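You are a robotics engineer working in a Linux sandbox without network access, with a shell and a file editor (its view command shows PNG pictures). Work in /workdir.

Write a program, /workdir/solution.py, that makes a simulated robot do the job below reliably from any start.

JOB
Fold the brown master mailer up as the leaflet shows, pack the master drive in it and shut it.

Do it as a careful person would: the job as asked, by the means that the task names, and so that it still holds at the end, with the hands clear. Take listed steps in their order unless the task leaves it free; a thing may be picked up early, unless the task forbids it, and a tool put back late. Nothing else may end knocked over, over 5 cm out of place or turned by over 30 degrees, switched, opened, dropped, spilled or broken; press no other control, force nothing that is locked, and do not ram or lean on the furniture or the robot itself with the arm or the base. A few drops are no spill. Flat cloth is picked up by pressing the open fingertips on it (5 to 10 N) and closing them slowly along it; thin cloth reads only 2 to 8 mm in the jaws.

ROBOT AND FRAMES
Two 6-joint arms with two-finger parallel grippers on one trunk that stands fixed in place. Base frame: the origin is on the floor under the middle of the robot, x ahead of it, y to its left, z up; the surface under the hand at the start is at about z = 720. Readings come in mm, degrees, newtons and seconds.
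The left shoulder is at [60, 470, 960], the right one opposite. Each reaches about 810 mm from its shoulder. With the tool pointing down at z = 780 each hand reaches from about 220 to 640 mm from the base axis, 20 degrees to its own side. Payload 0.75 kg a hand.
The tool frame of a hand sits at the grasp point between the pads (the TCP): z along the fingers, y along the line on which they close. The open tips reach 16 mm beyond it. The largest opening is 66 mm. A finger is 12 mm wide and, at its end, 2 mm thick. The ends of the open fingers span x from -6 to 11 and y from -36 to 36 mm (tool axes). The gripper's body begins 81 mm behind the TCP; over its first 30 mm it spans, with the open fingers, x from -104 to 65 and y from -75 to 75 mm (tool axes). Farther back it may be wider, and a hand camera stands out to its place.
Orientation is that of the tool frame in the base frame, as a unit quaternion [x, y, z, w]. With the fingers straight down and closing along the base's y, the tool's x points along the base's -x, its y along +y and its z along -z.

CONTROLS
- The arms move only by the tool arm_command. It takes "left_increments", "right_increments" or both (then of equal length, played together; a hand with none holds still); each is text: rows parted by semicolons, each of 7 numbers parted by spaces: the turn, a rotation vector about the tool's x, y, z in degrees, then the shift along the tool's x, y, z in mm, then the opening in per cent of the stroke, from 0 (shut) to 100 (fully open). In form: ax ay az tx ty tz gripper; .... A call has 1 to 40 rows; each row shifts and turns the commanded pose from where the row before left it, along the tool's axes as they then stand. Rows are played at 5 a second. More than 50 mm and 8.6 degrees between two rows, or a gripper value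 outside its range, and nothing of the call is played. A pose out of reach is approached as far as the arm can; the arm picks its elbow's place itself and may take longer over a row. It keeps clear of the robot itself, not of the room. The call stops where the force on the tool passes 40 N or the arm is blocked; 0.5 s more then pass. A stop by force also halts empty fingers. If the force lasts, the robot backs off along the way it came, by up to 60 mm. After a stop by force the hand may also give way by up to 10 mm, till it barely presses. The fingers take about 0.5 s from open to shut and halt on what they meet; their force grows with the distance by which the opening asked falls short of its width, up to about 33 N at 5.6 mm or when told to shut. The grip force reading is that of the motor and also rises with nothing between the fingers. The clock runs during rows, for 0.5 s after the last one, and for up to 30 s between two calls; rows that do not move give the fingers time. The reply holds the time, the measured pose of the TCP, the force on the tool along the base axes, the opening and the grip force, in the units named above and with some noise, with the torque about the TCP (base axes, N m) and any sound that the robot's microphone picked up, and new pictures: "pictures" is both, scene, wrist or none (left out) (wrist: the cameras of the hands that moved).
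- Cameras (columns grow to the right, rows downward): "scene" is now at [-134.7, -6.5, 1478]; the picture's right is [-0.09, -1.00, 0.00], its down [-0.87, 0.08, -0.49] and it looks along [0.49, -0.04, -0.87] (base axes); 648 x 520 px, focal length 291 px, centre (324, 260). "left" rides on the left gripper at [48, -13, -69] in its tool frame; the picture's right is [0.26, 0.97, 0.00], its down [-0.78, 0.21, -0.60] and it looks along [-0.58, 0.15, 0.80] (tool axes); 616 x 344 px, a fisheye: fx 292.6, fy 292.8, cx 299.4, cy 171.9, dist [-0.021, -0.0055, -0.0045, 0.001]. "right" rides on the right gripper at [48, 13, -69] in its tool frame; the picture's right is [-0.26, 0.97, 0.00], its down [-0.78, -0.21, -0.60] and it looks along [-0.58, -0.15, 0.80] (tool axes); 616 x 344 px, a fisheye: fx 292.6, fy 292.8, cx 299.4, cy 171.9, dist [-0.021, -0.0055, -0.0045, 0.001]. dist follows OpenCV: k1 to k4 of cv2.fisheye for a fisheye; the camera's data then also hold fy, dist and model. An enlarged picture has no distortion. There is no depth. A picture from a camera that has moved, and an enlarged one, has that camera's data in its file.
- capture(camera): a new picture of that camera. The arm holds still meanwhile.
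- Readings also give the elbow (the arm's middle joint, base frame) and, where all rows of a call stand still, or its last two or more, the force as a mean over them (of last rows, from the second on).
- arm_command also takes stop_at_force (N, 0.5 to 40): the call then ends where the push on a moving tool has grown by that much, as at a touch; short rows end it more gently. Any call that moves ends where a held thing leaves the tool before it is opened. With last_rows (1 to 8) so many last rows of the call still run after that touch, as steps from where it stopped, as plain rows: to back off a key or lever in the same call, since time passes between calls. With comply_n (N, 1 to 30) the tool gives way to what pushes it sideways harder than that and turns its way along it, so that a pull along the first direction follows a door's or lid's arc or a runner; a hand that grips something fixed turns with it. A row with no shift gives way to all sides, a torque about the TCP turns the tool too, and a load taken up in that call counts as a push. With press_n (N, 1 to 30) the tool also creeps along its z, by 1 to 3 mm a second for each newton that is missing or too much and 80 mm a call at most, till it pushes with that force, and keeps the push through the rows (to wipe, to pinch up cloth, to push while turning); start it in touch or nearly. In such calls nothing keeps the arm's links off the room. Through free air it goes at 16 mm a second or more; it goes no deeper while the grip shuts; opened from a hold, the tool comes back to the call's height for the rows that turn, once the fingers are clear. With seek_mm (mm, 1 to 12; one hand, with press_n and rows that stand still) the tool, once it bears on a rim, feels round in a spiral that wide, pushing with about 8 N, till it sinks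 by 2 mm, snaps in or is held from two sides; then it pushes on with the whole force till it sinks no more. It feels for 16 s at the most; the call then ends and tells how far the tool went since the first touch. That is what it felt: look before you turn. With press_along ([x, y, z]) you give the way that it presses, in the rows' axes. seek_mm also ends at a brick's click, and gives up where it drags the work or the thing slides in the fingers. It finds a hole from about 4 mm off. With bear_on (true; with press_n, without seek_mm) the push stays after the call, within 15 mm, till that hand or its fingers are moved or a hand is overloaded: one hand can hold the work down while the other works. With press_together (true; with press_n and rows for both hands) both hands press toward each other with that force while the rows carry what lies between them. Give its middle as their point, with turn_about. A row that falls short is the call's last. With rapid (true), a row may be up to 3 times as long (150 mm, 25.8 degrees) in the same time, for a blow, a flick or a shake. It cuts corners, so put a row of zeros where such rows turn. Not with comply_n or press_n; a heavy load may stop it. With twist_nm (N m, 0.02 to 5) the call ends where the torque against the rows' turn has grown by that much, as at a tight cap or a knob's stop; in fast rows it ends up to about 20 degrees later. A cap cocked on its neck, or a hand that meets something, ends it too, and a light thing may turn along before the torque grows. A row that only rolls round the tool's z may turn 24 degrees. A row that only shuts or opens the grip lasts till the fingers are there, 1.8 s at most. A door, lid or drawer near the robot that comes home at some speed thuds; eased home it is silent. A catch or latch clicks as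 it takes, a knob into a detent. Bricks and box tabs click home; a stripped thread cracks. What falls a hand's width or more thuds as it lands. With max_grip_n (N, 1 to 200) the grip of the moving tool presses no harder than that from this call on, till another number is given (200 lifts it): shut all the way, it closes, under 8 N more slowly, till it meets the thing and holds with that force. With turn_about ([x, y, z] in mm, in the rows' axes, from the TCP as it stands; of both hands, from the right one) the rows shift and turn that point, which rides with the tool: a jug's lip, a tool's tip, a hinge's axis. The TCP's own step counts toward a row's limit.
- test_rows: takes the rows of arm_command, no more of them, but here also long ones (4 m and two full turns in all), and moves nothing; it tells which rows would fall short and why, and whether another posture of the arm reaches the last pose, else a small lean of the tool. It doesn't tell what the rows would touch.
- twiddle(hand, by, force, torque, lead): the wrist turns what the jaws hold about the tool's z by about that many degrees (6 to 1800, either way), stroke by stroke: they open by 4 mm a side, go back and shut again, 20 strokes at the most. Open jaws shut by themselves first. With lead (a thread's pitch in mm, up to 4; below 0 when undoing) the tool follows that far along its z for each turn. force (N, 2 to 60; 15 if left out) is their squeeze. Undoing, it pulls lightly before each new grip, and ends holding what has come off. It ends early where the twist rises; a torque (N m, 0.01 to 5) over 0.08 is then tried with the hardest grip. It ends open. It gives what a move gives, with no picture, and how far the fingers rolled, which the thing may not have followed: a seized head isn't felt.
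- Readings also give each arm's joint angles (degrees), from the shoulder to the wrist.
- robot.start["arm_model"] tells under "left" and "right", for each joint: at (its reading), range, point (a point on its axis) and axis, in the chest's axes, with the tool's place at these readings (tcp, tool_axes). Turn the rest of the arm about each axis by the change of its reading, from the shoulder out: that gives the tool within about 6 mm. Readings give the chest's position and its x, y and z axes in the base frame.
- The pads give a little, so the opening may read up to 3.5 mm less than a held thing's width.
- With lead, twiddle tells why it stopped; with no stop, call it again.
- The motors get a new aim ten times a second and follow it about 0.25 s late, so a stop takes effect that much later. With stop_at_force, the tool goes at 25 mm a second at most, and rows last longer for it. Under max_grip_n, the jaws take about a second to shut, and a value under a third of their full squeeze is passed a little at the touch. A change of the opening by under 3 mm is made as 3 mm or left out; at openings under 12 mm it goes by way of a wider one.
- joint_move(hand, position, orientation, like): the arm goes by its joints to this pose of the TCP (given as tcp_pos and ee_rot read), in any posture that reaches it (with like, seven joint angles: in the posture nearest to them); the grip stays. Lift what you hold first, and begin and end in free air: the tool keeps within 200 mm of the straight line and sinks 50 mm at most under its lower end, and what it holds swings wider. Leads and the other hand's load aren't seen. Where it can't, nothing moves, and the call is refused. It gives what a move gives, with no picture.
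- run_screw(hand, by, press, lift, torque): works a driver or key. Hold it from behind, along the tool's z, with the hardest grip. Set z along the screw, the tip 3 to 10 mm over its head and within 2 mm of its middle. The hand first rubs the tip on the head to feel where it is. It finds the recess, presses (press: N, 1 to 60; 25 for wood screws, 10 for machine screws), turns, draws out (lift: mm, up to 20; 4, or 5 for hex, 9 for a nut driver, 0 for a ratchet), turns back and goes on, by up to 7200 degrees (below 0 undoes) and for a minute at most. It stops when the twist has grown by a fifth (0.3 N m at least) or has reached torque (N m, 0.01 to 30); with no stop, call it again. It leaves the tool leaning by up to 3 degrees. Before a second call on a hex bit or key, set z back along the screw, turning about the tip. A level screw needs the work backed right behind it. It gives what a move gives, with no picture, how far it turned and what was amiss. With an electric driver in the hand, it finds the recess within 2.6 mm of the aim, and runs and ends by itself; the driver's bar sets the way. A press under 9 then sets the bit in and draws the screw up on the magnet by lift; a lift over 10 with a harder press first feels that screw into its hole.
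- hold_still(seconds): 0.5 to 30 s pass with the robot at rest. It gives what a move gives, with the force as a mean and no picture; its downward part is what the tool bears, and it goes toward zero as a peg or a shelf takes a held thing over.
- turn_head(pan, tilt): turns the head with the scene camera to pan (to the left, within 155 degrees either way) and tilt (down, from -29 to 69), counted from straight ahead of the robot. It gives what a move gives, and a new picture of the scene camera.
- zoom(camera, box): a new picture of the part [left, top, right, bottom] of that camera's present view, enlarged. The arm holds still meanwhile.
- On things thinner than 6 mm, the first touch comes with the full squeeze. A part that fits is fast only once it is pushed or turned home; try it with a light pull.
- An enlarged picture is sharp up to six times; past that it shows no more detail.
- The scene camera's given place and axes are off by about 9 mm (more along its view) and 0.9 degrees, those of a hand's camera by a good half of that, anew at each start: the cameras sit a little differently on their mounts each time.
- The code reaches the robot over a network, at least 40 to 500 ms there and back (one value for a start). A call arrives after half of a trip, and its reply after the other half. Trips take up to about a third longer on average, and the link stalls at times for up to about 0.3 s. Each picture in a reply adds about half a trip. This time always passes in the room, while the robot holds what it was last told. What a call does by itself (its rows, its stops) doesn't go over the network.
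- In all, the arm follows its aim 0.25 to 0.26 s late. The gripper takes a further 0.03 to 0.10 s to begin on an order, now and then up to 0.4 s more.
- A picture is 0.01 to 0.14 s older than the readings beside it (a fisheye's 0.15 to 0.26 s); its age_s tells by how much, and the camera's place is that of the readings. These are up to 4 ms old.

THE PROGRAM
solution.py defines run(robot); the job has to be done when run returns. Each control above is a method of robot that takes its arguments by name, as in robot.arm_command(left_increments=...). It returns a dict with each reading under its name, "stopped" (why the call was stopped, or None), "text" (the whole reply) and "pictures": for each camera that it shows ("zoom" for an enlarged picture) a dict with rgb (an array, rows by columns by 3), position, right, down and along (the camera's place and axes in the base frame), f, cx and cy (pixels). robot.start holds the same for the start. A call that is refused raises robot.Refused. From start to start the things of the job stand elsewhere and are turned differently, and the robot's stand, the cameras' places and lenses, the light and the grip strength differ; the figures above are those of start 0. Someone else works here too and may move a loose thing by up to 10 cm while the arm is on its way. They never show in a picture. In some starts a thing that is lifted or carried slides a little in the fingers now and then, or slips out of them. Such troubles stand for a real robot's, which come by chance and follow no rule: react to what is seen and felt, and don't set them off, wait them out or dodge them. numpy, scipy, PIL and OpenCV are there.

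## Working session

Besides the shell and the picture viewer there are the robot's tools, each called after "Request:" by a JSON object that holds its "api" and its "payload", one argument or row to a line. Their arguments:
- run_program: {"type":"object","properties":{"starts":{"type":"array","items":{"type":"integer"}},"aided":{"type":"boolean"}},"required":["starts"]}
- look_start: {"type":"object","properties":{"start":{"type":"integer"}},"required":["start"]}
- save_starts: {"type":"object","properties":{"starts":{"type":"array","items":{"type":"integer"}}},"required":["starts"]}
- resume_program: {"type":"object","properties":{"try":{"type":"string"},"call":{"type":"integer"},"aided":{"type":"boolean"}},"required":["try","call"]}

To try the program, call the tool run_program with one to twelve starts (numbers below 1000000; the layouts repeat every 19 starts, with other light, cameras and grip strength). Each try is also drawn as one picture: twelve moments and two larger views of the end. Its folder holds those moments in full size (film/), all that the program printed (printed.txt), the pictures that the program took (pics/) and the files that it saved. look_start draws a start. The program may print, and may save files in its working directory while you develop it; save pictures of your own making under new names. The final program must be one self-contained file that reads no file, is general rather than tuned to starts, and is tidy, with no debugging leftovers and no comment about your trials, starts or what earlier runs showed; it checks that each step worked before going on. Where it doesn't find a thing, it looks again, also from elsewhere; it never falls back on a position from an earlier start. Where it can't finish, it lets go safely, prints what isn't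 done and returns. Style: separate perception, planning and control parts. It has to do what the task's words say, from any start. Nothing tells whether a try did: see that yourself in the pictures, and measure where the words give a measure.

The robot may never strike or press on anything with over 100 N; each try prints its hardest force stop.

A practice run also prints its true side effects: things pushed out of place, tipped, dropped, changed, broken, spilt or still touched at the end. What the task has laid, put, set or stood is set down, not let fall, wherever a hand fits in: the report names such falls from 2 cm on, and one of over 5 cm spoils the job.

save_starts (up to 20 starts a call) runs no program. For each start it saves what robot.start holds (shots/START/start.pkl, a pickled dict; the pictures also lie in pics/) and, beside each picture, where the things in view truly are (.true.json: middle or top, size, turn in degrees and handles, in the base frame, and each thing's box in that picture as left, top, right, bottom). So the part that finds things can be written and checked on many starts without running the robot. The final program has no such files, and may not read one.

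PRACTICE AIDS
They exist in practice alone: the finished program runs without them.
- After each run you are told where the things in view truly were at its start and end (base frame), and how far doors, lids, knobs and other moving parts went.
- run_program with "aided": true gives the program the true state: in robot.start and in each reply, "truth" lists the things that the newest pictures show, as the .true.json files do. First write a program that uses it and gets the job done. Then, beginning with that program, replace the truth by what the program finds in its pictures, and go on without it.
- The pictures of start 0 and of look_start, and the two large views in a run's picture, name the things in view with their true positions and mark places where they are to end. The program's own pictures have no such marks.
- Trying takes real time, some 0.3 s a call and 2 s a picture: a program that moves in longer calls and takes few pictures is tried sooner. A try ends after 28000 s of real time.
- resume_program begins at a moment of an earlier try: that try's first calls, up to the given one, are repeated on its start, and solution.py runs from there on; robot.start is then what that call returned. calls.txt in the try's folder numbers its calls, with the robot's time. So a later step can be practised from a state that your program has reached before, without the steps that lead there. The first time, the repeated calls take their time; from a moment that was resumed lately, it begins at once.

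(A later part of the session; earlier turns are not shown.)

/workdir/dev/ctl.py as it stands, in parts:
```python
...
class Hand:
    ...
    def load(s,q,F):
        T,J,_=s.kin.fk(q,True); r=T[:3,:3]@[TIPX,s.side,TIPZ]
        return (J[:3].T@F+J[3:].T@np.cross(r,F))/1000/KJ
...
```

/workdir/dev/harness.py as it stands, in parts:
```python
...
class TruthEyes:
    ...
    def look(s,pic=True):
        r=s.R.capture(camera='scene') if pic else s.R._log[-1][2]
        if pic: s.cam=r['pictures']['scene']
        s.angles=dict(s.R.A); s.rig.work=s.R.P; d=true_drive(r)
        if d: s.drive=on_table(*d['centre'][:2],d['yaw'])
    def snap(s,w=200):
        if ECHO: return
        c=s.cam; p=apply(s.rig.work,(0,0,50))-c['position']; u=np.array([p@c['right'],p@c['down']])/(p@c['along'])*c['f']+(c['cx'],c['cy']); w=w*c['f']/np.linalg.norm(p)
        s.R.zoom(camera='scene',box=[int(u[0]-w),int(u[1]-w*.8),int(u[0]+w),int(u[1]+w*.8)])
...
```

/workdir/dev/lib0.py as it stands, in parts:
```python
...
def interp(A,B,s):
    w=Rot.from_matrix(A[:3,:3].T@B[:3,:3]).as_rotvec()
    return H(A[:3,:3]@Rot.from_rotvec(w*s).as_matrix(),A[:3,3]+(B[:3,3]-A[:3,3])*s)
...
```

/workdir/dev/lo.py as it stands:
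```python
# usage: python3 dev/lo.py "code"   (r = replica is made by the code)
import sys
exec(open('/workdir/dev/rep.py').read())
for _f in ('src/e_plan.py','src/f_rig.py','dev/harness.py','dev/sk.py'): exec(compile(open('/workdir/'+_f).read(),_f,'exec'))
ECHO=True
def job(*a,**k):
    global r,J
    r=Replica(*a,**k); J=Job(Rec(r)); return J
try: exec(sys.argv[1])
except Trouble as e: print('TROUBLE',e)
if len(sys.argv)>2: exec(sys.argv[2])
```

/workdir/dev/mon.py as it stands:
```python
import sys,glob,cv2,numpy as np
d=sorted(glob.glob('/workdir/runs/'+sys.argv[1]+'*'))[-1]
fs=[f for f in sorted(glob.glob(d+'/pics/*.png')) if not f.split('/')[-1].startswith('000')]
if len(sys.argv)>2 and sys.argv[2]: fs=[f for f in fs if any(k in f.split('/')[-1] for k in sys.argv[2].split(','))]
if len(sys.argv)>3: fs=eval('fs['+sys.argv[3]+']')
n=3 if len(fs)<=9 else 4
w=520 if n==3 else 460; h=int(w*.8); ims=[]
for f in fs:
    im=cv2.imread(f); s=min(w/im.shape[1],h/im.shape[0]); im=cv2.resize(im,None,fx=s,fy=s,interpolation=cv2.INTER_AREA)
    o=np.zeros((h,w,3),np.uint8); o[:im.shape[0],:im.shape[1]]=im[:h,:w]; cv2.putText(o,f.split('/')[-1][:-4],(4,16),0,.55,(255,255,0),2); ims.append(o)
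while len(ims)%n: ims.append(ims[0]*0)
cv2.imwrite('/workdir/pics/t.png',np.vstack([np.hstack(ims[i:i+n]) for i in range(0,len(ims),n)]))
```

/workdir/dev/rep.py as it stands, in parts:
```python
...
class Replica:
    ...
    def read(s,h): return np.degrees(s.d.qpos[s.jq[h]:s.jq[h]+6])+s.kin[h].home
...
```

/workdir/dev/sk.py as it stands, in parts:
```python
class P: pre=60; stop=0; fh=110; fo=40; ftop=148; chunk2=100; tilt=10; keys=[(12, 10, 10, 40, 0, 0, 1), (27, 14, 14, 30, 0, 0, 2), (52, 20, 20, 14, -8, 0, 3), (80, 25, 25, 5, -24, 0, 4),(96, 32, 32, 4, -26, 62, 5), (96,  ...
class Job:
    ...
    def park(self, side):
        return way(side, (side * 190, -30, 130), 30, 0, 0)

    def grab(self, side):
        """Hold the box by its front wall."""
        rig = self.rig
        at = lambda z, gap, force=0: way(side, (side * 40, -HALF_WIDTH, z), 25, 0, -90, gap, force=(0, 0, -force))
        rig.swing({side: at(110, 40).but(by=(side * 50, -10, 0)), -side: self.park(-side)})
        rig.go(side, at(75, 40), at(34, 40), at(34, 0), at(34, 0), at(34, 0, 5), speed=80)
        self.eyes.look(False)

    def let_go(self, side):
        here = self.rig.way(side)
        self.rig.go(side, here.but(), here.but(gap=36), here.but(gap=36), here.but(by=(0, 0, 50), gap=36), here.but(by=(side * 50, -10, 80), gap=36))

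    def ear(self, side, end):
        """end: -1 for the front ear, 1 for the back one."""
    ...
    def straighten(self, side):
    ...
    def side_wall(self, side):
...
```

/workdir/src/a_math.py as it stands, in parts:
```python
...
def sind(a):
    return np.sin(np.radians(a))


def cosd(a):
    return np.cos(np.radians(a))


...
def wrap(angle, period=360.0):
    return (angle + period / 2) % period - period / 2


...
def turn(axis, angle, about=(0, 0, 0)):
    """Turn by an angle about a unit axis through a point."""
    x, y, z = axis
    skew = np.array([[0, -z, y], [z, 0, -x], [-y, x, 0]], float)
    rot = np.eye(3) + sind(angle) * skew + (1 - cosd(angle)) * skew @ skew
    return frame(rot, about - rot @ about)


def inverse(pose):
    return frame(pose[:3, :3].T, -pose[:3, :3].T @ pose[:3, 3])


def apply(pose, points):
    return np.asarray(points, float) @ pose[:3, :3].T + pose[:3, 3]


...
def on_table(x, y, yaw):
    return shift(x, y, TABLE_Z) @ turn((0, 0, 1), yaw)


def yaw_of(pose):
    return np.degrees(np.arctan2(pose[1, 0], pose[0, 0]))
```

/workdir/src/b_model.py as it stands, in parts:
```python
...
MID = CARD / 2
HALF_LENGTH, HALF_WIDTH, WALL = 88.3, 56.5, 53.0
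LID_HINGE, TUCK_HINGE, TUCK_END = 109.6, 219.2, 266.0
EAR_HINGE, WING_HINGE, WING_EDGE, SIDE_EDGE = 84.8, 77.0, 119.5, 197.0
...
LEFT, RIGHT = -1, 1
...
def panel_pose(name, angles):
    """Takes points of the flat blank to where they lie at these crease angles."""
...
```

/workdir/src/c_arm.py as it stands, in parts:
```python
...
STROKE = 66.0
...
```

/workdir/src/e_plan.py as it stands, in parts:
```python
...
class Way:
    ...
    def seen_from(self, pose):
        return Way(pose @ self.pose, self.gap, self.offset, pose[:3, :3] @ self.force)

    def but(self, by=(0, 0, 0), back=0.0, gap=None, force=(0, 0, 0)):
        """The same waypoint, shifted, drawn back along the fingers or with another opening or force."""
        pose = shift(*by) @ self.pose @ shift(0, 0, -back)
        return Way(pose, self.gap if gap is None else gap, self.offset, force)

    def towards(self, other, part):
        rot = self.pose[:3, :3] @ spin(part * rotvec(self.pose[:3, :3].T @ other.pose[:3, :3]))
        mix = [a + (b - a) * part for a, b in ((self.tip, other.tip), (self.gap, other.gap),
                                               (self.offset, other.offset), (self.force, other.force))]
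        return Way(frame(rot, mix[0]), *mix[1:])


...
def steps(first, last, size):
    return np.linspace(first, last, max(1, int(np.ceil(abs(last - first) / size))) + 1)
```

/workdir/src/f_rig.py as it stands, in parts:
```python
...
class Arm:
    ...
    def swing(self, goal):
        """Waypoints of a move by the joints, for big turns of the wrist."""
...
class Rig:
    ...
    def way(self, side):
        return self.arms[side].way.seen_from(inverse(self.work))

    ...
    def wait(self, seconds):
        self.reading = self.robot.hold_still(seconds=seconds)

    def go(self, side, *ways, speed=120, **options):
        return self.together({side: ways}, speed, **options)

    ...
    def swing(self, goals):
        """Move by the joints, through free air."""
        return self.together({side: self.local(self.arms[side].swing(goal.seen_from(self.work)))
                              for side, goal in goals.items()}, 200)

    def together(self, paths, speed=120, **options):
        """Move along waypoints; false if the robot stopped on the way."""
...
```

```bash
cd /workdir; sed -n 75,100p runs/032_start12/out.txt; python3 dev/mon.py 032 zoom
```

```text
75 246 exp rbe=90 ro=90 ri=63 |r 93.0 -4.6 31.0 e 2.4 3.4 1.0 F -9.9 2.2 -4.4 o39 
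76 247 exp (396 109 -95) ro=88 rt=81 ri=68 |r 95.5 -4.8 30.2 e 2.7 6.0 0.1 F 7.7 -3.0 1.5 o29 
77 249 exp (397 109 -95) rt=84 ri=72 |r 95.1 -5.0 31.5 e 2.1 6.3 1.4 F 2.6 -1.3 2.4 o23 
78 250 exp rt=87 ri=78 |r 95.1 -5.0 31.3 e 2.1 6.5 1.3 F 4.3 -2.1 3.9 o17 
79 252 exp (396 108 -96) rt=82 ri=85 |r 93.1 -5.1 31.2 e 0.8 5.2 1.1 F 7.5 -3.2 -0.4 o15 
80 254 exp (392 105 -97) rt=77 ri=93 |r 87.1 -4.7 31.4 e -1.3 0.5 1.4 F 10.0 -1.8 -0.5 o14 
81 0 zoom 
82 256 exp (392 104 -97) |r 87.0 -4.7 31.5 e -0.9 -0.3 1.5 F 3.3 -0.8 0.3 o14 
83 258 exp rt=75 ri=96 |r 87.2 -4.8 31.6 e -0.6 -0.4 1.6 F 5.7 -0.9 -1.9 o13 
84 259 exp |r 87.2 -4.7 31.5 e -0.5 -0.3 1.5 F 5.3 -1.6 -8.2 o13 
85 260 exp |r 87.6 -4.6 31.5 e -0.1 -0.2 1.4 F 1.2 -0.8 -9.3 o13 
86 262 exp |r 87.7 -4.6 31.5 e -0.0 -0.2 1.5 F 6.7 -3.0 -14.1 o13 
87 264 exp ro=90 ri=105 |r 89.0 -4.2 31.3 e 1.3 1.3 1.3 F 3.4 -0.8 0.2 o9 
88 266 exp (393 105 -96) rt=65 ri=115 |r 88.3 -4.7 30.9 e 0.0 1.5 0.9 F 9.5 -2.4 0.2 o10 
89 268 exp (394 106 -95) rt=80 ri=101 |r 89.4 -4.6 31.8 e -0.2 4.4 1.8 F -7.1 1.9 -2.8 o9 heard: click, click
90 269 exp (394 106 -96) rt=74 ri=106 |r 89.4 -5.0 30.6 e -0.2 3.9 0.6 F 8.9 -3.4 -0.2 o8 
91 270 exp B=88 |r 93.2 -4.4 30.5 e 3.6 4.4 0.5 F -8.9 2.5 -3.4 o21 
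92 272 exp (395 106 -95) |r 93.0 -7.1 29.2 e 3.1 2.4 -0.8 F -10.1 2.3 -2.6 o31 
93 0 zoom 
TROUBLE end
```

View /workdir/pics/t.png

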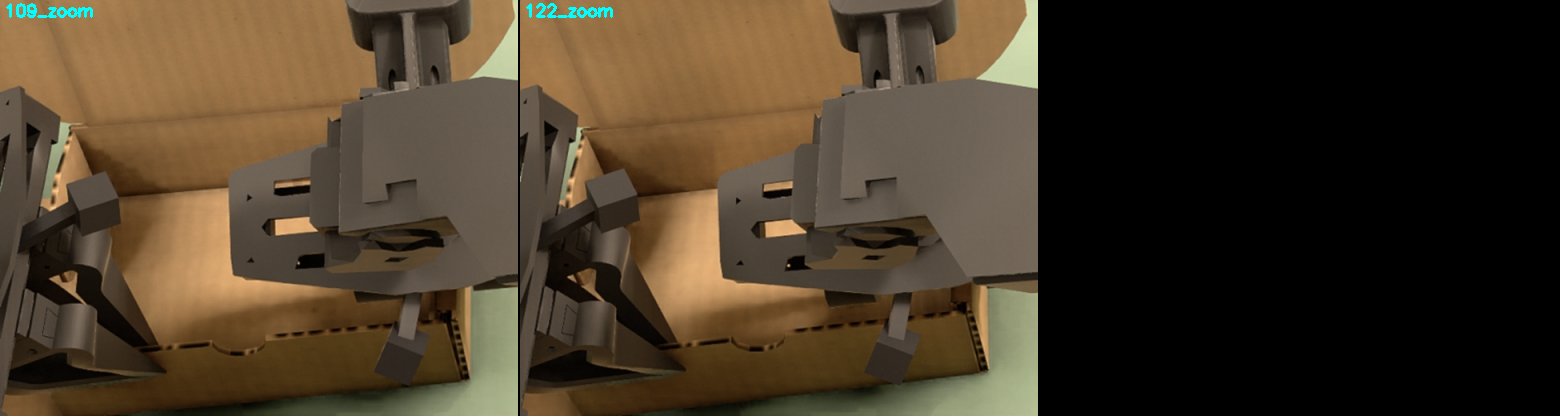

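```bash
cd /workdir; ls pics | head -40; ls runs/002_start0/pics | head -40; python3 - <<'E'
import json
for x in json.load(open('/workdir/shots/12/pics/000_scene.true.json'))['things']:
    if 'wall' in x['name'] or 'ear' in x['name']: continue
    print(x)
E
```

```text
lay.png
leaf.png
m0.png
m12.png
m18.png
m6.png
rect.png
rect0.png
t.png
t2.png
000_left.json
000_left.png
000_right.json
000_right.png
000_scene.json
000_scene.png
003_scene.json
003_scene.png
004_zoom.json
004_zoom.png
005_zoom.json
005_zoom.png
006_zoom.json
006_zoom.png
007_zoom.json
007_zoom.png
008_zoom.json
008_zoom.png
009_zoom.json
009_zoom.png
011_left.json
011_left.png
014_left.json
014_left.png
015_scene.json
015_scene.png
{'name': 'brown master mailer', 'centre': [315.0, 104.0, 721.0], 'size': [176.0, 113.0, 3.0], 'yaw': -88.0, 'tilt': 0, 'foot_top_z': [720.0, 723.0], 'box': [198, 326, 274, 385]}
{'name': 'master drive', 'centre': [510.0, -174.0, 730.0], 'size': [96.0, 54.0, 21.0], 'yaw': -57.0, 'tilt': 0, 'foot_top_z': [720.0, 741.0], 'box': [309, 259, 343, 289]}
{'name': 'brown master mailer inside', 'top': [319.0, 104.0, 723.0], 'size': [132.0, 86.0], 'yaw': -88.0}
{'name': 'brown master mailer left lid wing', 'centre': [477.0, 207.0, 721.0], 'handles': [[488.0, 224.0, 721.0]], 'moves': 'turns', 'axis': [1.0, 0.04, 0.0], 'pivot': [475.0, 187.0, 721.0], 'now': 0.0, 'shut_open': [90.0, 0.0], 'box': [185, 294, 202, 324]}
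{'name': 'brown master mailer lid', 'centre': [479.0, 110.0, 721.0], 'moves': 'turns', 'axis': [0.04, -1.0, 0.0], 'pivot': [424.0, 108.0, 721.0], 'now': -0.0, 'shut_open': [90.0, 0.0], 'box': [201, 281, 260, 324]}
```

View /workdir/pics/leaf.png

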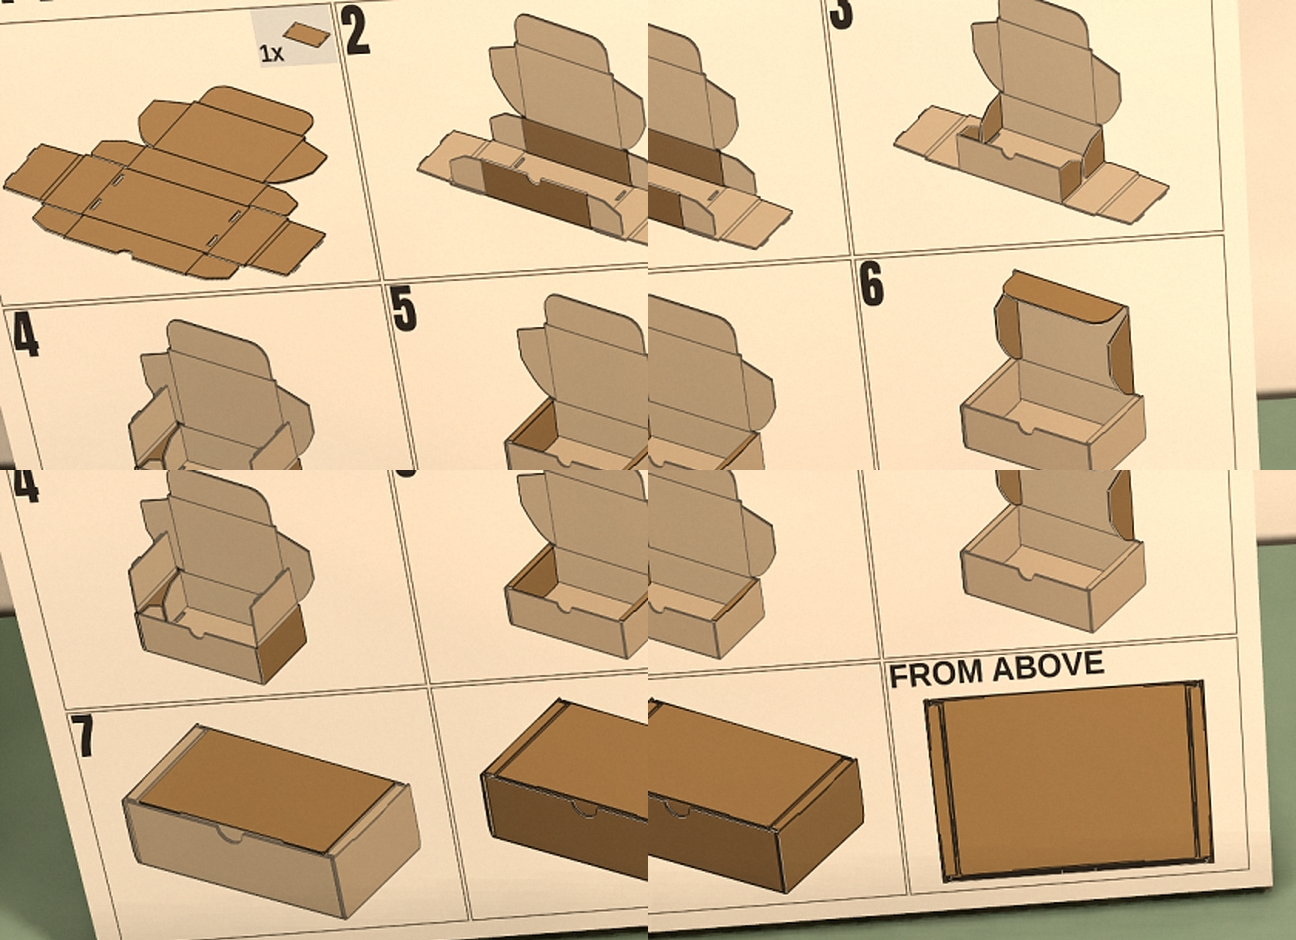

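```bash
cd /workdir; cat > dev/x.py <<'E'
def roll_in(J, side, at):
    rig=J.rig
    def pinch(gap, z, out=0):
        return way(side, (side*(HALF_LENGTH+MID+1), -8, z), out, -26, 0, gap, (side,0))
    rig.go(side, pinch(40,30,6), pinch(28,31,6), pinch(16,32,6), pinch(0,32,6), pinch(0,32,6), speed=20)
    for up, down in ((12,-14),(10,-18)):
        rig.go(side, pinch(0,31,up), pinch(0,31,up), pinch(0,30,down), pinch(0,30,down), speed=25)
        if 'click' in rig.reading['text']: break
    last=pinch(0,30,down)
    rig.go(side, last.but(gap=30), last.but(gap=30), last.but(gap=30, back=60))
    J.eyes.look()
P.exp=roll_in
P.wout=60; P.wroll=-90; P.wv=172; P.wdwell=2; P.tlid=-80; P.ttuck=108; P.troll=-90; P.tout=0
def wing(self, side):
    rig=self.rig; A=self.eyes.angles
    lid=panel_pose('lid',{'back':90,'lid':A['lid']+A['back']-90})
    upright=lid@inverse(panel_pose('lid',{'back':90}))
    def at(u, n, gap, force=(0,0,0)):
        return way(side,(side*(WING_HINGE+u), HALF_WIDTH-n, P.wv-LID_HINGE+WALL+MID), P.wout, 0, P.wroll, gap, (0,-1), force).seen_from(upright)
    rig.swing({side: at(90,-30,STROKE)})
    path=[at(30,-30,STROKE)]
    for a in steps(0,120,12):
        ahead=np.interp(a,(0,45,100),(0,12,0))
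        path.append(at(30*cosd(a)+1.5*sind(a), 30*sind(a)-4*cosd(a)+ahead, STROKE))
    for i in range(0,len(path),P.chunk): rig.go(side,*path[i:i+P.chunk],speed=60)
    rig.go(side, at(-22,20,50), at(-24,10,22), at(-24,3,0), at(-24,3,0), speed=30)
    rig.wait(P.wdwell)
    rig.go(side, at(-24,34,STROKE), at(25,45,STROKE), at(90,45,STROKE), speed=80)
    self.eyes.look()
def tuck(self, side=RIGHT):
    rig=self.rig; A=self.eyes.angles; lid0=A['lid']+A['back']-90
    def at(lid,tuck,gap=0,back=0):
        pose=panel_pose('tuck',{'back':90,'lid':lid,'tuck':tuck})@inverse(panel_pose('tuck',{'back':90}))
        return way(side,(side*15,HALF_WIDTH,WALL+MID+TUCK_HINGE-LID_HINGE+20),P.tout,0,P.troll,gap).but(back=back).seen_from(pose)
    rig.swing({side: at(lid0,0,STROKE,60).but(by=(side*60,0,0))})
    rig.go(side, at(lid0,0,STROKE,50), at(lid0,0,STROKE), at(lid0,0), at(lid0,0), speed=80)
    rig.go(side, *[at(lid0+(P.tlid-lid0)*s, P.ttuck*s) for s in steps(0,1,.08)], speed=70)
    rig.wait(4)
    self.eyes.snap()
    rig.go(side, *[at(P.tlid+(-45-P.tlid)*s, P.ttuck+(60-P.ttuck)*s) for s in steps(0,1,.2)], at(-45,60,40), at(-45,60,40,60), speed=70)
    self.eyes.look()
def pack(self):
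    rig=self.rig; box=rig.work; side=RIGHT
    D=self.eyes.drive; yaw=yaw_of(box)+wrap(yaw_of(D)-yaw_of(box),180)
    rig.work=on_table(*D[:2,3],yaw)
    at=lambda z,gap,v=0: way(side,(0,v,z),0,0,-90,gap)
    rig.go(side, rig.way(side).but(by=(0,0,20)).towards(at(200,STROKE),.5))
    rig.swing({side: at(120,STROKE)})
    rig.go(side, at(35,STROKE)); rig.go(side, at(6,STROKE), at(6,0), at(6,0), speed=60)
    rig.go(side, at(20,0), at(100,0))
    rig.work=box
    rig.go(side, at(100,0).but(by=(120,-8,0)), at(100,0,-8), at(70,0,2), speed=100)
    rig.go(side, at(16,0,2), speed=60)
    rig.go(side, at(8,0,2), at(8,0,2), speed=20)
    rig.go(side, at(8,62,2), at(8,62,2), at(30,62,2), at(70,50,-6), at(120,0,-20), speed=80)
    self.eyes.look()
P.cr=30; P.ct=112; P.cl=76
def close(self):
    rig=self.rig; A=self.eyes.angles; side=RIGHT
    def at(lid,tuck,off=0,force=0):
        pose=panel_pose('tuck',{'back':90,'lid':lid,'tuck':tuck})
        return way(side, apply(pose,(12,TUCK_HINGE+P.cr,-2-off)), 25, np.interp(lid+tuck,(20,90,180),(25,0,-30)), 0, force=pose[:3,2]*force)
    lid0,t0=A['lid']+A['back']-90,A['tuck']
    rig.swing({side: way(side,(150,60,220),25,15,0)})
    rig.go(side, at(lid0,t0,30).but(by=(70,0,30)), at(lid0,t0,25))
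    path=[at(a,np.interp(a,(lid0,15),(t0,80))) for a in steps(lid0,15,6)]
    for i in range(0,len(path),P.chunk): rig.go(side,*path[i:i+P.chunk],speed=70)
    self.let_go(LEFT)
    stop=lambda v,z: way(LEFT,(0,v,z),25,20,0,STROKE)
    rig.go(LEFT, rig.way(LEFT).but(by=(-70,0,0)))
    rig.swing({LEFT: way(LEFT,(-190,90,120),25,20,0,STROKE)})
    rig.go(side,*[at(a,np.interp(a,(15,40),(80,88))) for a in steps(15,40,6)],speed=50)
    rig.go(LEFT, stop(95,70), stop(75,28), stop(HALF_WIDTH+MID+6,28))
    self.eyes.snap()
    path=[at(a,np.interp(a,(40,56,70,P.cl),(88,P.ct,P.ct,P.ct-4)),0,np.interp(a,(40,56),(0,5))) for a in steps(40,P.cl,3)]
    for i in range(0,len(path),P.chunk): rig.go(side,*path[i:i+P.chunk],speed=30)
    self.eyes.snap()
    here=rig.way(side)
    top=lambda z,f=0: way(side,(12,-38,z),25,-10,0,force=(0,0,-f))
    rig.go(side, here.but(by=(0,-20,4)), here.but(by=(0,-20,60)), top(110), speed=80)
    rig.go(side, top(80), top(57), top(56,8), speed=30)
    rig.wait(4)
    rig.together({side:[top(60),top(120),self.park(side)], LEFT:[stop(80,28),stop(95,100),way(LEFT,(-190,90,120),25,20,0,STROKE)]})
    rig.wait(3)
    self.eyes.look(); self.eyes.snap(120)
Job.wing=wing; Job.tuck=tuck; Job.pack=pack; Job.close=close
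def rest(self):
    self.grab(RIGHT); self.ear(LEFT, -1); self.ear(LEFT, 1); self.eyes.look(); self.let_go(RIGHT)
    self.grab(LEFT); self.ear(RIGHT, -1); self.ear(RIGHT, 1); self.eyes.look()
    self.straighten(RIGHT); self.side_wall(RIGHT); self.let_go(LEFT)
    P.keys=[k[:6]+(min(k[6],4),) for k in P.keys]
    self.grab(RIGHT); self.side_wall(LEFT)
    self.finish()
def finish(self):
    self.wing(LEFT); self.let_go(RIGHT); self.grab(LEFT); self.wing(RIGHT); self.tuck(); self.pack(); self.close()
Job.rest=rest; Job.finish=finish
TRAY={'front':90,'back':90,**{(k,s):90 for k in ('front ear','back ear','outer','top','inner') for s in (-1,1)}}
E
sed -i "s#'dev/sk.py')#'dev/sk.py','dev/x.py')#" dev/lo.py
time python3 dev/lo.py "job(12,pose=(390,104,-92),ang=TRAY,err=1); J.eyes.look(); J.grab(RIGHT); J.finish()" "print(len(r.film))"
```

```text
1 2 join (390 104 -92) F=90 B=90 lbe=90 lfe=90 lo=90 lt=90 li=90 rbe=90 rfe=90 ro=90 rt=90 ri=90 
2 3 join 
3 3 capt 
4 9 grab |l -190 -30 130 e 0 0 0 F 0 0 0 o-1 |r 90 -67 110 e 0 0 -0 F 0 0 0 o40 
5 12 grab (385 107 -90) |r 42 -55 31 e 2 -2 -3 F 1 1 -5 o3 R.f-/front:6 R.f+/front:6
6 18 wing |l -167 86 117 e 0 0 -0 F 0 0 0 o66 
7 22 wing lid=21 lw=17 |l -71 37 117 e -8 8 1 F 4 -2 -1 o66 L.f+/l wing:3 R.rail/lid:1
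8 24 wing (384 107 -89 t1) lid=13 lw=10 |l -54 56 117 e -2 2 0 F 0 -1 0 o-1 
9 26 hold 
10 29 wing (377 111 -89) lid=6 lw=7 |l -163 22 117 e 0 0 -0 F 0 0 0 o66 R.f+/front:17 R.f-/front:16 R.rail/lid:3 L.f+/lid:4
11 29 capt 
12 32 let_go (378 111 -89) |r 94 -56 114 e 0 0 0 F 0 0 0 o36 
13 37 grab |l -90 -67 110 e 0 0 -0 F 0 0 0 o40 |r 190 -30 130 e 0 0 0 F 0 0 0 o-1 
14 40 grab (376 109 -90) |l -41 -58 33 e -1 -1 -1 F 0 0 -8 o3 L.f+/front:6 L.f-/front:6
15 44 wing |r 167 80 120 e 0 0 -0 F 0 0 0 o66 
16 48 wing (376 110 -90 t1) lid=20 rw=19 |r 75 38 114 e 10 16 0 F -4 -2 -1 o66 R.f-/r wing:6 L.rail/lid:2
17 50 wing (375 110 -90 t1) lid=16 rw=13 |r 57 52 116 e 3 5 0 F -1 -1 -0 o-1 
18 52 hold (375 109 -91 t1) 
19 55 wing (371 106 -91) lid=6 rw=8 |r 164 13 111 e 0 0 -0 F 0 0 0 o66 L.f+/front:16 L.f-/front:17 R.f-/r wing:6 L.rail/lid:4 R.f-/lid:2
20 55 capt 
21 61 tuck (373 108 -91) lid=9 lw=6 |r 98 17 233 e 0 0 -0 F 0 0 0 o66 L.f+/front:16 L.f-/front:10 R.f+/r wing:2 R.f+/lid:5 L.rail/lid:3 R.f+/tuck:5
TROUBLE the right hand cannot reach [392.  23. 953.] [ 58.  52.  25.  -6.  99. 148.]
22
real	0m9.043s
user	0m8.951s
sys	0m0.156s
```

```bash
cd /workdir; python3 - <<'E'
s=open('dev/x.py').read()
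a=s.index('def wing(self'); b=s.index('def tuck(self')
s=s[:a]+'''def wing(self, side):
    rig=self.rig; A=self.eyes.angles
    upright=panel_pose('lid',{'back':90,'lid':A['lid']+A['back']-90})@inverse(panel_pose('lid',{'back':90}))
    def at(u, n, gap, finger=(0,0), fold=0, back=0):
        spot=way(side,(side*(WING_HINGE+u), HALF_WIDTH-n, P.wv-LID_HINGE+WALL+MID), P.wout, 0, 90, gap, finger).but(back=back)
        return spot.seen_from(upright@turn((0,0,-side),fold,np.array([side*WING_HINGE,HALF_WIDTH,0])))
    rig.swing({side: at(50,0,STROKE,back=60)})
    rig.go(side, at(22,0,STROKE,back=40), at(22,0,STROKE), at(22,0,0), at(22,0,0), speed=90)
    rig.go(side, *[at(22,0,0,fold=a) for a in steps(0,P.wfold,8)], speed=90)
    rig.wait(1)
    rig.go(side, *[at(22,0,0,fold=a) for a in steps(P.wfold,60,10)], at(22,0,30,fold=60), at(22,0,30,fold=60,back=50), at(40,0,STROKE,back=50), at(45,0,STROKE), speed=120)
    F=(0,-1)
    rig.go(side, at(10,0,STROKE), at(-14,0,STROKE), at(-22,0,46), at(-24,0,24), at(-24,0,0), at(-24,0,0), speed=40)
    rig.wait(P.wdwell)
    rig.go(side, at(-24,0,STROKE), at(-24,0,STROKE), at(10,0,STROKE), at(45,0,STROKE,back=20), speed=60)
    self.eyes.look()
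'''+s[b:]
s=s.replace("P.wout=60; P.wroll=-90; P.wv=172;","P.wout=28; P.wfold=105; P.wv=178;").replace("P.troll=-90; P.tout=0","P.troll=90; P.tout=25").replace("(side*15,HALF_WIDTH,WALL","(side*30,HALF_WIDTH,WALL")
open('dev/x.py','w').write(s)
E
time python3 dev/lo.py "job(12,pose=(390,104,-92),ang=TRAY,err=1); J.eyes.look(); J.grab(RIGHT); J.finish()" "print(len(r.film))"
```

```text
1 2 join (390 104 -92) F=90 B=90 lbe=90 lfe=90 lo=90 lt=90 li=90 rbe=90 rfe=90 ro=90 rt=90 ri=90 
2 3 join 
3 3 capt 
4 9 grab |l -190 -30 130 e 0 0 0 F 0 0 0 o-1 |r 90 -67 110 e 0 0 -0 F 0 0 0 o40 
5 12 grab (385 107 -90) |r 42 -55 31 e 2 -2 -3 F 1 1 -5 o3 R.f-/front:6 R.f+/front:6
6 18 wing |l -155 56 176 e 0 0 -0 F 0 0 0 o66 
7 20 wing lw=-2 |l -99 56 123 e 0 0 -0 F 2 0 -4 o3 L.f+/l wing:6 L.f-/l wing:6
8 27 wing (386 106 -90 t1) lid=2 lw=104 |l -72 34 124 e 0 1 1 F 1 0 -1 o3 L.f-/l wing:15
9 28 hold 
10 34 wing (386 106 -90) lw=57 |l -122 56 123 e 0 0 -0 F 0 0 0 o66 R.f+/front:12 R.f-/front:12
11 38 wing (390 103 -91) tuck=3 lw=180 |l -64 56 124 e -7 5 1 F 4 1 -3 o3 L.f+/lid:15 L.f+/tuck:1 L.f-/lid:4
12 40 hold 
13 42 wing (390 103 -90) lw=104 |l -136 51 141 e 0 0 0 F 0 0 0 o66 R.f-/front:17 L.f-/l wing:13
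14 42 capt 
15 45 let_go (389 103 -90) |r 88 -67 114 e 0 0 0 F 0 0 0 o36 
16 52 grab |l -90 -66 110 e 0 0 0 F 0 0 0 o40 |r 190 -30 130 e 0 0 0 F 0 0 0 o-1 
17 55 grab (401 103 -91 t15) F=84 B=84 lid=35 lt=87 lw=112 rt=87 |l -36 -60 42 e 3 8 8 F 3 3 -15 o9 L.rail/l wing:27 L.f-/front:39 L.f-/l inner:1 L.f+/front:27
18 60 wing (398 103 -92 t13) lid=33 lw=121 |r 155 2 161 e 0 0 0 F 0 0 0 o66 
19 62 wing (395 110 -92 t5) lid=36 lw=146 rw=-5 |r 103 34 120 e -3 5 5 F -4 3 -5 o4 R.f-/r wing:33 R.f+/r wing:33
20 69 wing (391 112 -92 t3) F=87 lid=28 lt=90 lw=136 rt=90 rw=102 |r 74 16 116 e -5 0 12 F 0 0 -5 o3 L.f-/l top:5 L.f-/l inner:1
21 70 hold (390 112 -92 t3) 
22 76 wing (388 110 -92 t4) lid=12 lw=105 rw=56 |r 128 38 114 e 0 0 -0 F 0 0 0 o66 R.f+/r wing:34 R.f-/r wing:17
23 80 wing (392 117 -91 t4) F=85 lid=15 rw=6 |r 82 61 125 e 16 28 10 F -8 -3 -8 o17 L.f-/front:22 R.f-/r wing:36 L.rail/l wing:14
24 82 hold (392 117 -92 t4) lw=108 rw=-7 
25 84 wing (385 112 -92 t4) B=85 lid=12 lw=103 rw=16 |r 139 33 130 e 0 0 0 F 0 0 0 o66 L.f+/front:16 R.f-/lid:10
26 84 capt 
27 87 tuck |r 115 34 237 e 0 0 -0 F 0 0 0 o66 
28 90 tuck (383 109 -92 t4) tuck=6 |r 30 52 185 e 3 9 2 F 2 -2 0 o2 L.rail/l wing:3 R.f-/tuck:21 R.f+/tuck:16
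TROUBLE the right hand cannot reach [504.  77. 878.] [ 51.  70.   9.   2.  70. -41.]
29
real	0m14.356s
user	0m14.324s
sys	0m0.112s
```

```bash
cd /workdir; python3 - <<'E'
s=open('dev/x.py').read()
a=s.index('def finish(self'); b=s.index('Job.rest=')
s=s[:a]+'''def grab_side(self, side):
    rig=self.rig
    at=lambda gap,back=0,force=0: way(side,(side*85,-28,32),0,-26,0,gap,force=(0,0,-force)).but(back=back)
    rig.go(side, way(side,(side*150,-40,150),20,-20,45,40))
    rig.go(side, at(40,60), at(40), at(0), at(0), speed=90)
    self.let_go(-side)
    rig.swing({-side: self.park(-side)})
    self.eyes.look(False)
    held=rig.way(side)
    rig.work=on_table(384,40,-90)
    rig.go(side, held, held.but(force=(0,0,-5)), speed=50)
    self.eyes.look()
Job.grab_side=grab_side
def finish(self):
    self.wing(LEFT); self.grab_side(LEFT); self.wing(RIGHT); self.tuck(); self.pack(); self.close()
'''+s[b:]
s=s.replace("    self.let_go(LEFT)\n    stop=","    here=rig.way(LEFT)\n    rig.go(LEFT, here.but(), here.but(gap=30), here.but(gap=30), here.but(gap=30,back=40), here.but(by=(-90,0,0),gap=30,back=50))\n    stop=").replace("    rig.go(LEFT, rig.way(LEFT).but(by=(-70,0,0)))\n","")
open('dev/x.py','w').write(s)
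E
time python3 dev/lo.py "job(12,pose=(390,104,-92),ang=TRAY,err=1); J.eyes.look(); J.grab(RIGHT); J.finish()" "print(len(r.film))" | tail -n +13
```

```text
13 42 wing (390 103 -90) lw=104 |l -136 51 141 e 0 0 0 F 0 0 0 o66 R.f-/front:17 L.f-/l wing:13
14 42 capt 
15 45 grab_side (389 103 -90) |l -150 -40 150 e 0 0 0 F 0 0 0 o40 
16 48 grab_side (390 103 -91) |l -86 -26 34 e 0 3 2 F -1 -2 -3 o9 R.f+/front:12 R.f-/front:16 L.f-/front:19 L.f+/l outer:19 L.f-/l inner:16
17 51 let_go (389 101 -91) |r 87 -65 114 e 0 0 0 F 0 0 0 o36 
18 56 grab_side (389 101 -92) |r 189 -25 130 e 0 0 0 F 0 0 0 o-1 
19 58 grab_side (384 43 -90) |l -85 -26 33 e -2 3 1 F 0 -2 -6 o9 L.f-/front:5
20 58 capt 
21 62 wing (384 42 -90) |r 155 50 176 e 0 0 -0 F 0 0 0 o66 
22 65 wing (385 42 -90) F=88 lid=5 |r 98 52 123 e 0 0 -0 F 0 1 0 o3 R.f+/r wing:6 R.f-/r wing:6
23 71 wing (384 42 -90 t1) B=88 rw=103 |r 70 32 123 e -1 0 1 F -1 -2 -1 o3 R.f+/r wing:21 R.f-/r wing:16 L.f-/front:9
24 72 hold F=86 lw=103 
25 78 wing (384 42 -90) rw=57 |r 121 53 123 e 0 0 -0 F 0 0 0 o66 L.f+/l outer:17
26 82 wing (389 47 -89) B=87 lid=8 tuck=5 rw=180 |r 66 53 124 e 7 6 2 F -5 1 -1 o3 R.f-/lid:10 R.f-/tuck:3 R.f+/lid:14
27 84 hold 
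28 87 wing (387 46 -89) rw=104 |r 136 49 141 e 0 0 0 F 0 0 0 o66 L.f-/l inner:16
29 87 capt 
30 88 tuck (385 44 -90) lid=6 |r 113 48 239 e 0 0 1 F 0 0 0 o66 
31 91 tuck (383 42 -89 t1) lid=4 tuck=3 |r 25 53 184 e -1 0 -0 F 1 0 0 o3 R.f+/tuck:17 R.f-/tuck:18
32 95 tuck (385 44 -89) F=85 B=85 lid=-68 tuck=104 |r 25 156 100 e -5 0 9 F 0 1 -4 o3 
33 99 hold 
34 102 tuck (383 43 -89) lid=-38 tuck=59 |r 52 119 204 e 0 0 0 F 0 0 0 o40 L.f-/l inner:16
35 102 capt 
36 105 pack (382 43 -90) |r 134 124 212 e 0 0 -0 F 0 0 0 o53 
37 110 pack (379 40 -90) lw=101 |r 214 133 120 e 0 0 -0 F 0 0 0 o66 
38 112 pack (378 40 -91) |r 213 134 35 e 0 0 -0 F 0 0 0 o66 
39 114 pack |r 213 135 7 e 0 1 1 F 0 0 -3 o54 R.f+/drive:32 R.f-/drive:33
40 116 pack |r 213 134 98 e 1 0 -2 F 0 0 1 o54 
TROUBLE the right hand cannot reach [380.  43. 805.] [ 58.  70.  18.   0.  92. 147.]
41
real	0m22.493s
user	0m22.613s
sys	0m0.068s
```

```bash
cd /workdir; sed -i 's/way(side,(side\*85,-28,32),0,-26,0/way(side,(side*85,-16,32),0,-24,0/; s/at=lambda z,gap,v=0: way(side,(0,v,z),0,0,-90,gap)/at=lambda z,gap,v=0: way(side,(0,v,z),18,0,-90,gap)/' dev/x.py
time python3 dev/lo.py "job(12,pose=(390,104,-92),ang=TRAY,err=1); J.eyes.look(); J.grab(RIGHT); J.finish()" "print(len(r.film)); print(r.truth()[1]); r.sheet([8,11,23,32,41,43,46,49,51,52,54,56],4)" | tail -n +15
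```

```text
15 45 grab_side (389 103 -90) |l -150 -40 150 e 0 0 0 F 0 0 0 o40 
16 48 grab_side (389 103 -91) |l -86 -15 32 e -1 1 -0 F -1 1 -1 o9 R.f+/front:14 R.f-/front:15 L.f+/l outer:16 L.f-/l inner:17
17 51 let_go |r 89 -65 114 e 0 0 0 F 0 0 0 o36 
18 56 grab_side (389 103 -92) |r 190 -25 130 e 0 0 0 F 0 0 0 o-1 
19 58 grab_side (382 40 -90) |l -85 -15 31 e -1 0 -1 F 0 -3 -5 o9 
20 58 capt 
21 62 wing (381 40 -91) |r 155 50 176 e 0 0 -0 F 0 0 0 o66 
22 65 wing (382 40 -90) lid=6 |r 98 51 122 e -1 -1 -0 F 0 0 1 o3 R.f+/r wing:9 R.f-/r wing:9
23 71 wing (382 40 -91 t1) B=88 tuck=1 rw=103 |r 70 31 123 e -1 0 2 F 1 0 -0 o3 R.f+/r wing:20 L.f-/l inner:27 L.d405/tuck:1
24 72 hold lw=103 
25 78 wing (381 40 -91) tuck=-1 rw=56 |r 121 53 123 e 0 0 -0 F 0 0 0 o66 R.f-/r wing:16 L.f+/l outer:18 L.d405/tuck:2
26 82 wing (388 46 -89) lid=8 tuck=3 rw=180 |r 68 52 124 e 7 7 1 F -4 0 -0 o3 R.f-/lid:13 R.f-/tuck:2 R.f+/lid:11
27 84 hold B=87 
28 87 wing (382 41 -90) rw=104 |r 133 51 140 e 0 0 0 F 0 0 0 o66 L.f-/l inner:16
29 87 capt 
30 88 tuck |r 115 43 238 e 0 0 0 F 0 0 0 o66 
31 91 tuck B=89 lid=5 |r 29 48 184 e -1 1 0 F 2 1 -0 o2 R.f+/tuck:16 R.f-/tuck:19
32 95 tuck (384 42 -89) B=85 lid=-68 tuck=104 |r 29 155 102 e -4 2 11 F 0 0 -4 o3 
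33 99 hold (383 42 -90) 
34 102 tuck (381 41 -90) lid=-38 tuck=59 |r 55 115 204 e 0 0 0 F 0 0 0 o40 R.f+/tuck:16 L.f-/l inner:17
35 102 capt 
36 105 pack |r 135 123 212 e 1 0 -0 F 0 0 0 o53 
37 110 pack (380 41 -90) |r 214 132 120 e 0 1 -0 F 0 0 0 o66 R.d405/leaflet:26
38 112 pack lw=101 |r 214 131 35 e 1 0 -0 F 0 0 0 o66 
39 114 pack lid=-36 |r 214 132 7 e 0 1 1 F 0 0 -1 o54 R.f+/drive:32 R.f-/drive:17
40 115 pack (380 40 -90) |r 215 131 98 e 1 0 -2 F 0 0 1 o54 
41 120 pack rw=103 |r 1 4 68 e 1 0 -2 F 0 0 1 o54 
42 121 pack |r 1 3 13 e 2 0 -3 F 0 0 1 o54 
43 123 pack (380 41 -90) |r -1 4 10 e 0 1 2 F -2 1 -2 o54 
44 126 pack tuck=57 |r 0 -19 120 e 0 0 0 F 0 0 0 o-1 R.f+/lid:1
45 126 capt 
46 131 close |r 150 61 220 e 0 0 0 F 0 0 0 o-1 L.f-/l inner:15
TROUBLE the right hand cannot reach [494. -69. 932.] [ 32.  68.   3.  32. 110.  39.]
47
{'name': 'master drive', 'centre': [np.float64(382.984636082442), np.float64(41.9836710940671), np.float64(733.5606371092223)], 'yaw': np.float64(-87.93231088325822), 'tilt': 0}Traceback (most recent call last):
  File "/workdir/dev/lo.py", line 11, in <module>
    if len(sys.argv)>2: exec(sys.argv[2])
                        ~~~~^^^^^^^^^^^^^
  File "<string>", line 1, in <module>
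  File "<string>", line 153, in sheet
  File "<string>", line 144, in render
IndexError: list index out of range

real	0m24.698s
user	0m24.788s
sys	0m0.082s
```

View /workdir/pics/t.png

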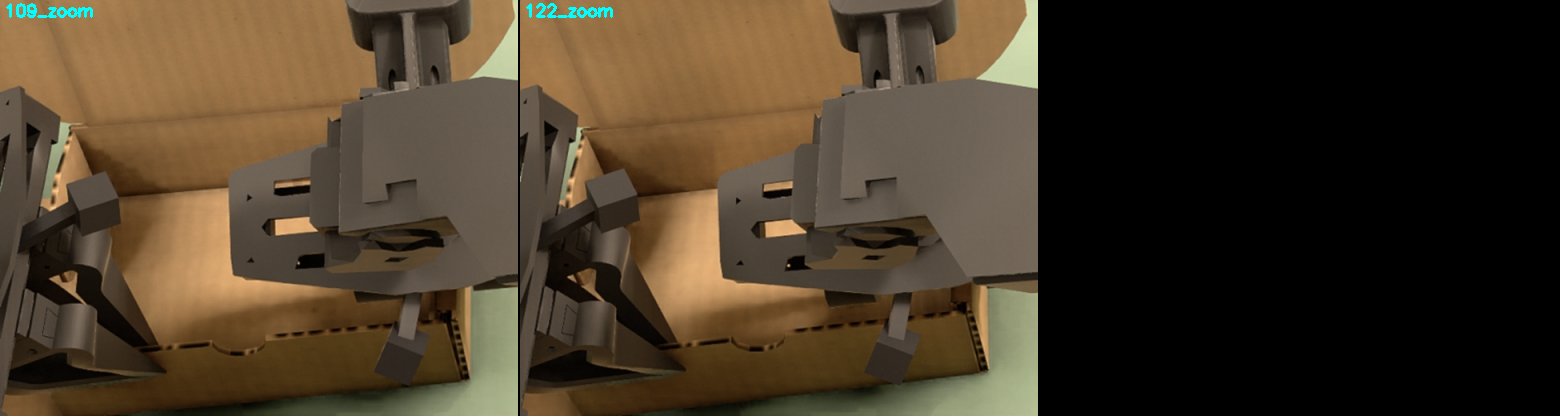

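```bash
cd /workdir; python3 - <<'E'
s=open('dev/x.py').read()
s=s.replace("(side*85,-16,32),0,-24,0","(side*85,-13,32),0,-30,0")
s=s.replace("25, np.interp(lid+tuck,(20,90,180),(25,0,-30)), 0, force","42, np.interp(lid+tuck,(20,90,180),(12,0,-32)), np.interp(lid,(-30,40),(90,30)), force")
s=s.replace("(12,TUCK_HINGE+P.cr,-2-off)","(20,TUCK_HINGE+P.cr,-np.interp(lid+tuck,(20,90),(6,2))-off)")
s=s.replace("way(side,(150,60,220),25,15,0)","way(side,(150,60,190),42,10,90)").replace("at(lid0,t0,30).but(by=(70,0,30)), at(lid0,t0,25)","at(lid0,t0,20).but(by=(90,0,10)), at(lid0,t0,20)")
s=s.replace("way(side,(12,-38,z),25,-10,0,force","way(side,(12,-38,z),35,-10,30,force")
s=s.replace("at=lambda z,gap,v=0: way(side,(0,v,z),18,0,-90,gap)","at=lambda z,gap,v=0: way(side,(0,v,z),18,0,P.proll,gap)")+"P.proll=90\n"
open('dev/x.py','w').write(s)
E
time python3 dev/lo.py "job(12,pose=(390,104,-92),ang=TRAY,err=1); J.eyes.look(); J.grab(RIGHT); J.finish()" "print(len(r.film)); print(r.truth()[1]); r.sheet([min(k,len(r.film)-1) for k in [8,11,23,32,41,43,46,49,51,52,54,56]],4)" | tail -n +35
```

```text
35 102 capt 
36 104 pack |r 134 126 212 e 1 1 0 F 0 0 0 o53 L.f-/l inner:16
REFUSED rowsTraceback (most recent call last):
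  File "/workdir/dev/lo.py", line 9, in <module>
    try: exec(sys.argv[1])
         ~~~~^^^^^^^^^^^^^
  File "<string>", line 1, in <module>
  File "dev/x.py", line 108, in finish
    self.wing(LEFT); self.grab_side(LEFT); self.wing(RIGHT); self.tuck(); self.pack(); self.close()
                                                                          ~~~~~~~~~^^
  File "dev/x.py", line 48, in pack
    rig.swing({side: at(120,STROKE)})
    ~~~~~~~~~^^^^^^^^^^^^^^^^^^^^^^^^
  File "src/f_rig.py", line 119, in swing
    return self.together({side: self.local(self.arms[side].swing(goal.seen_from(self.work)))
           ~~~~~~~~~~~~~^^^^^^^^^^^^^^^^^^^^^^^^^^^^^^^^^^^^^^^^^^^^^^^^^^^^^^^^^^^^^^^^^^^^
                          for side, goal in goals.items()}, 200)
                          ^^^^^^^^^^^^^^^^^^^^^^^^^^^^^^^^^^^^^^
  File "src/f_rig.py", line 132, in together
    self.reading = self.robot.arm_command(pictures="none", **rows, **options)
                   ~~~~~~~~~~~~~~~~~~~~~~^^^^^^^^^^^^^^^^^^^^^^^^^^^^^^^^^^^^
  File "dev/harness.py", line 62, in f
    if 'refused' in r: say('REFUSED',r['refused']); raise s.Refused(r['refused'])
                                                    ^^^^^^^^^^^^^^^^^^^^^^^^^^^^^
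Refused: rows

real	0m18.121s
user	0m18.245s
sys	0m0.048s
```

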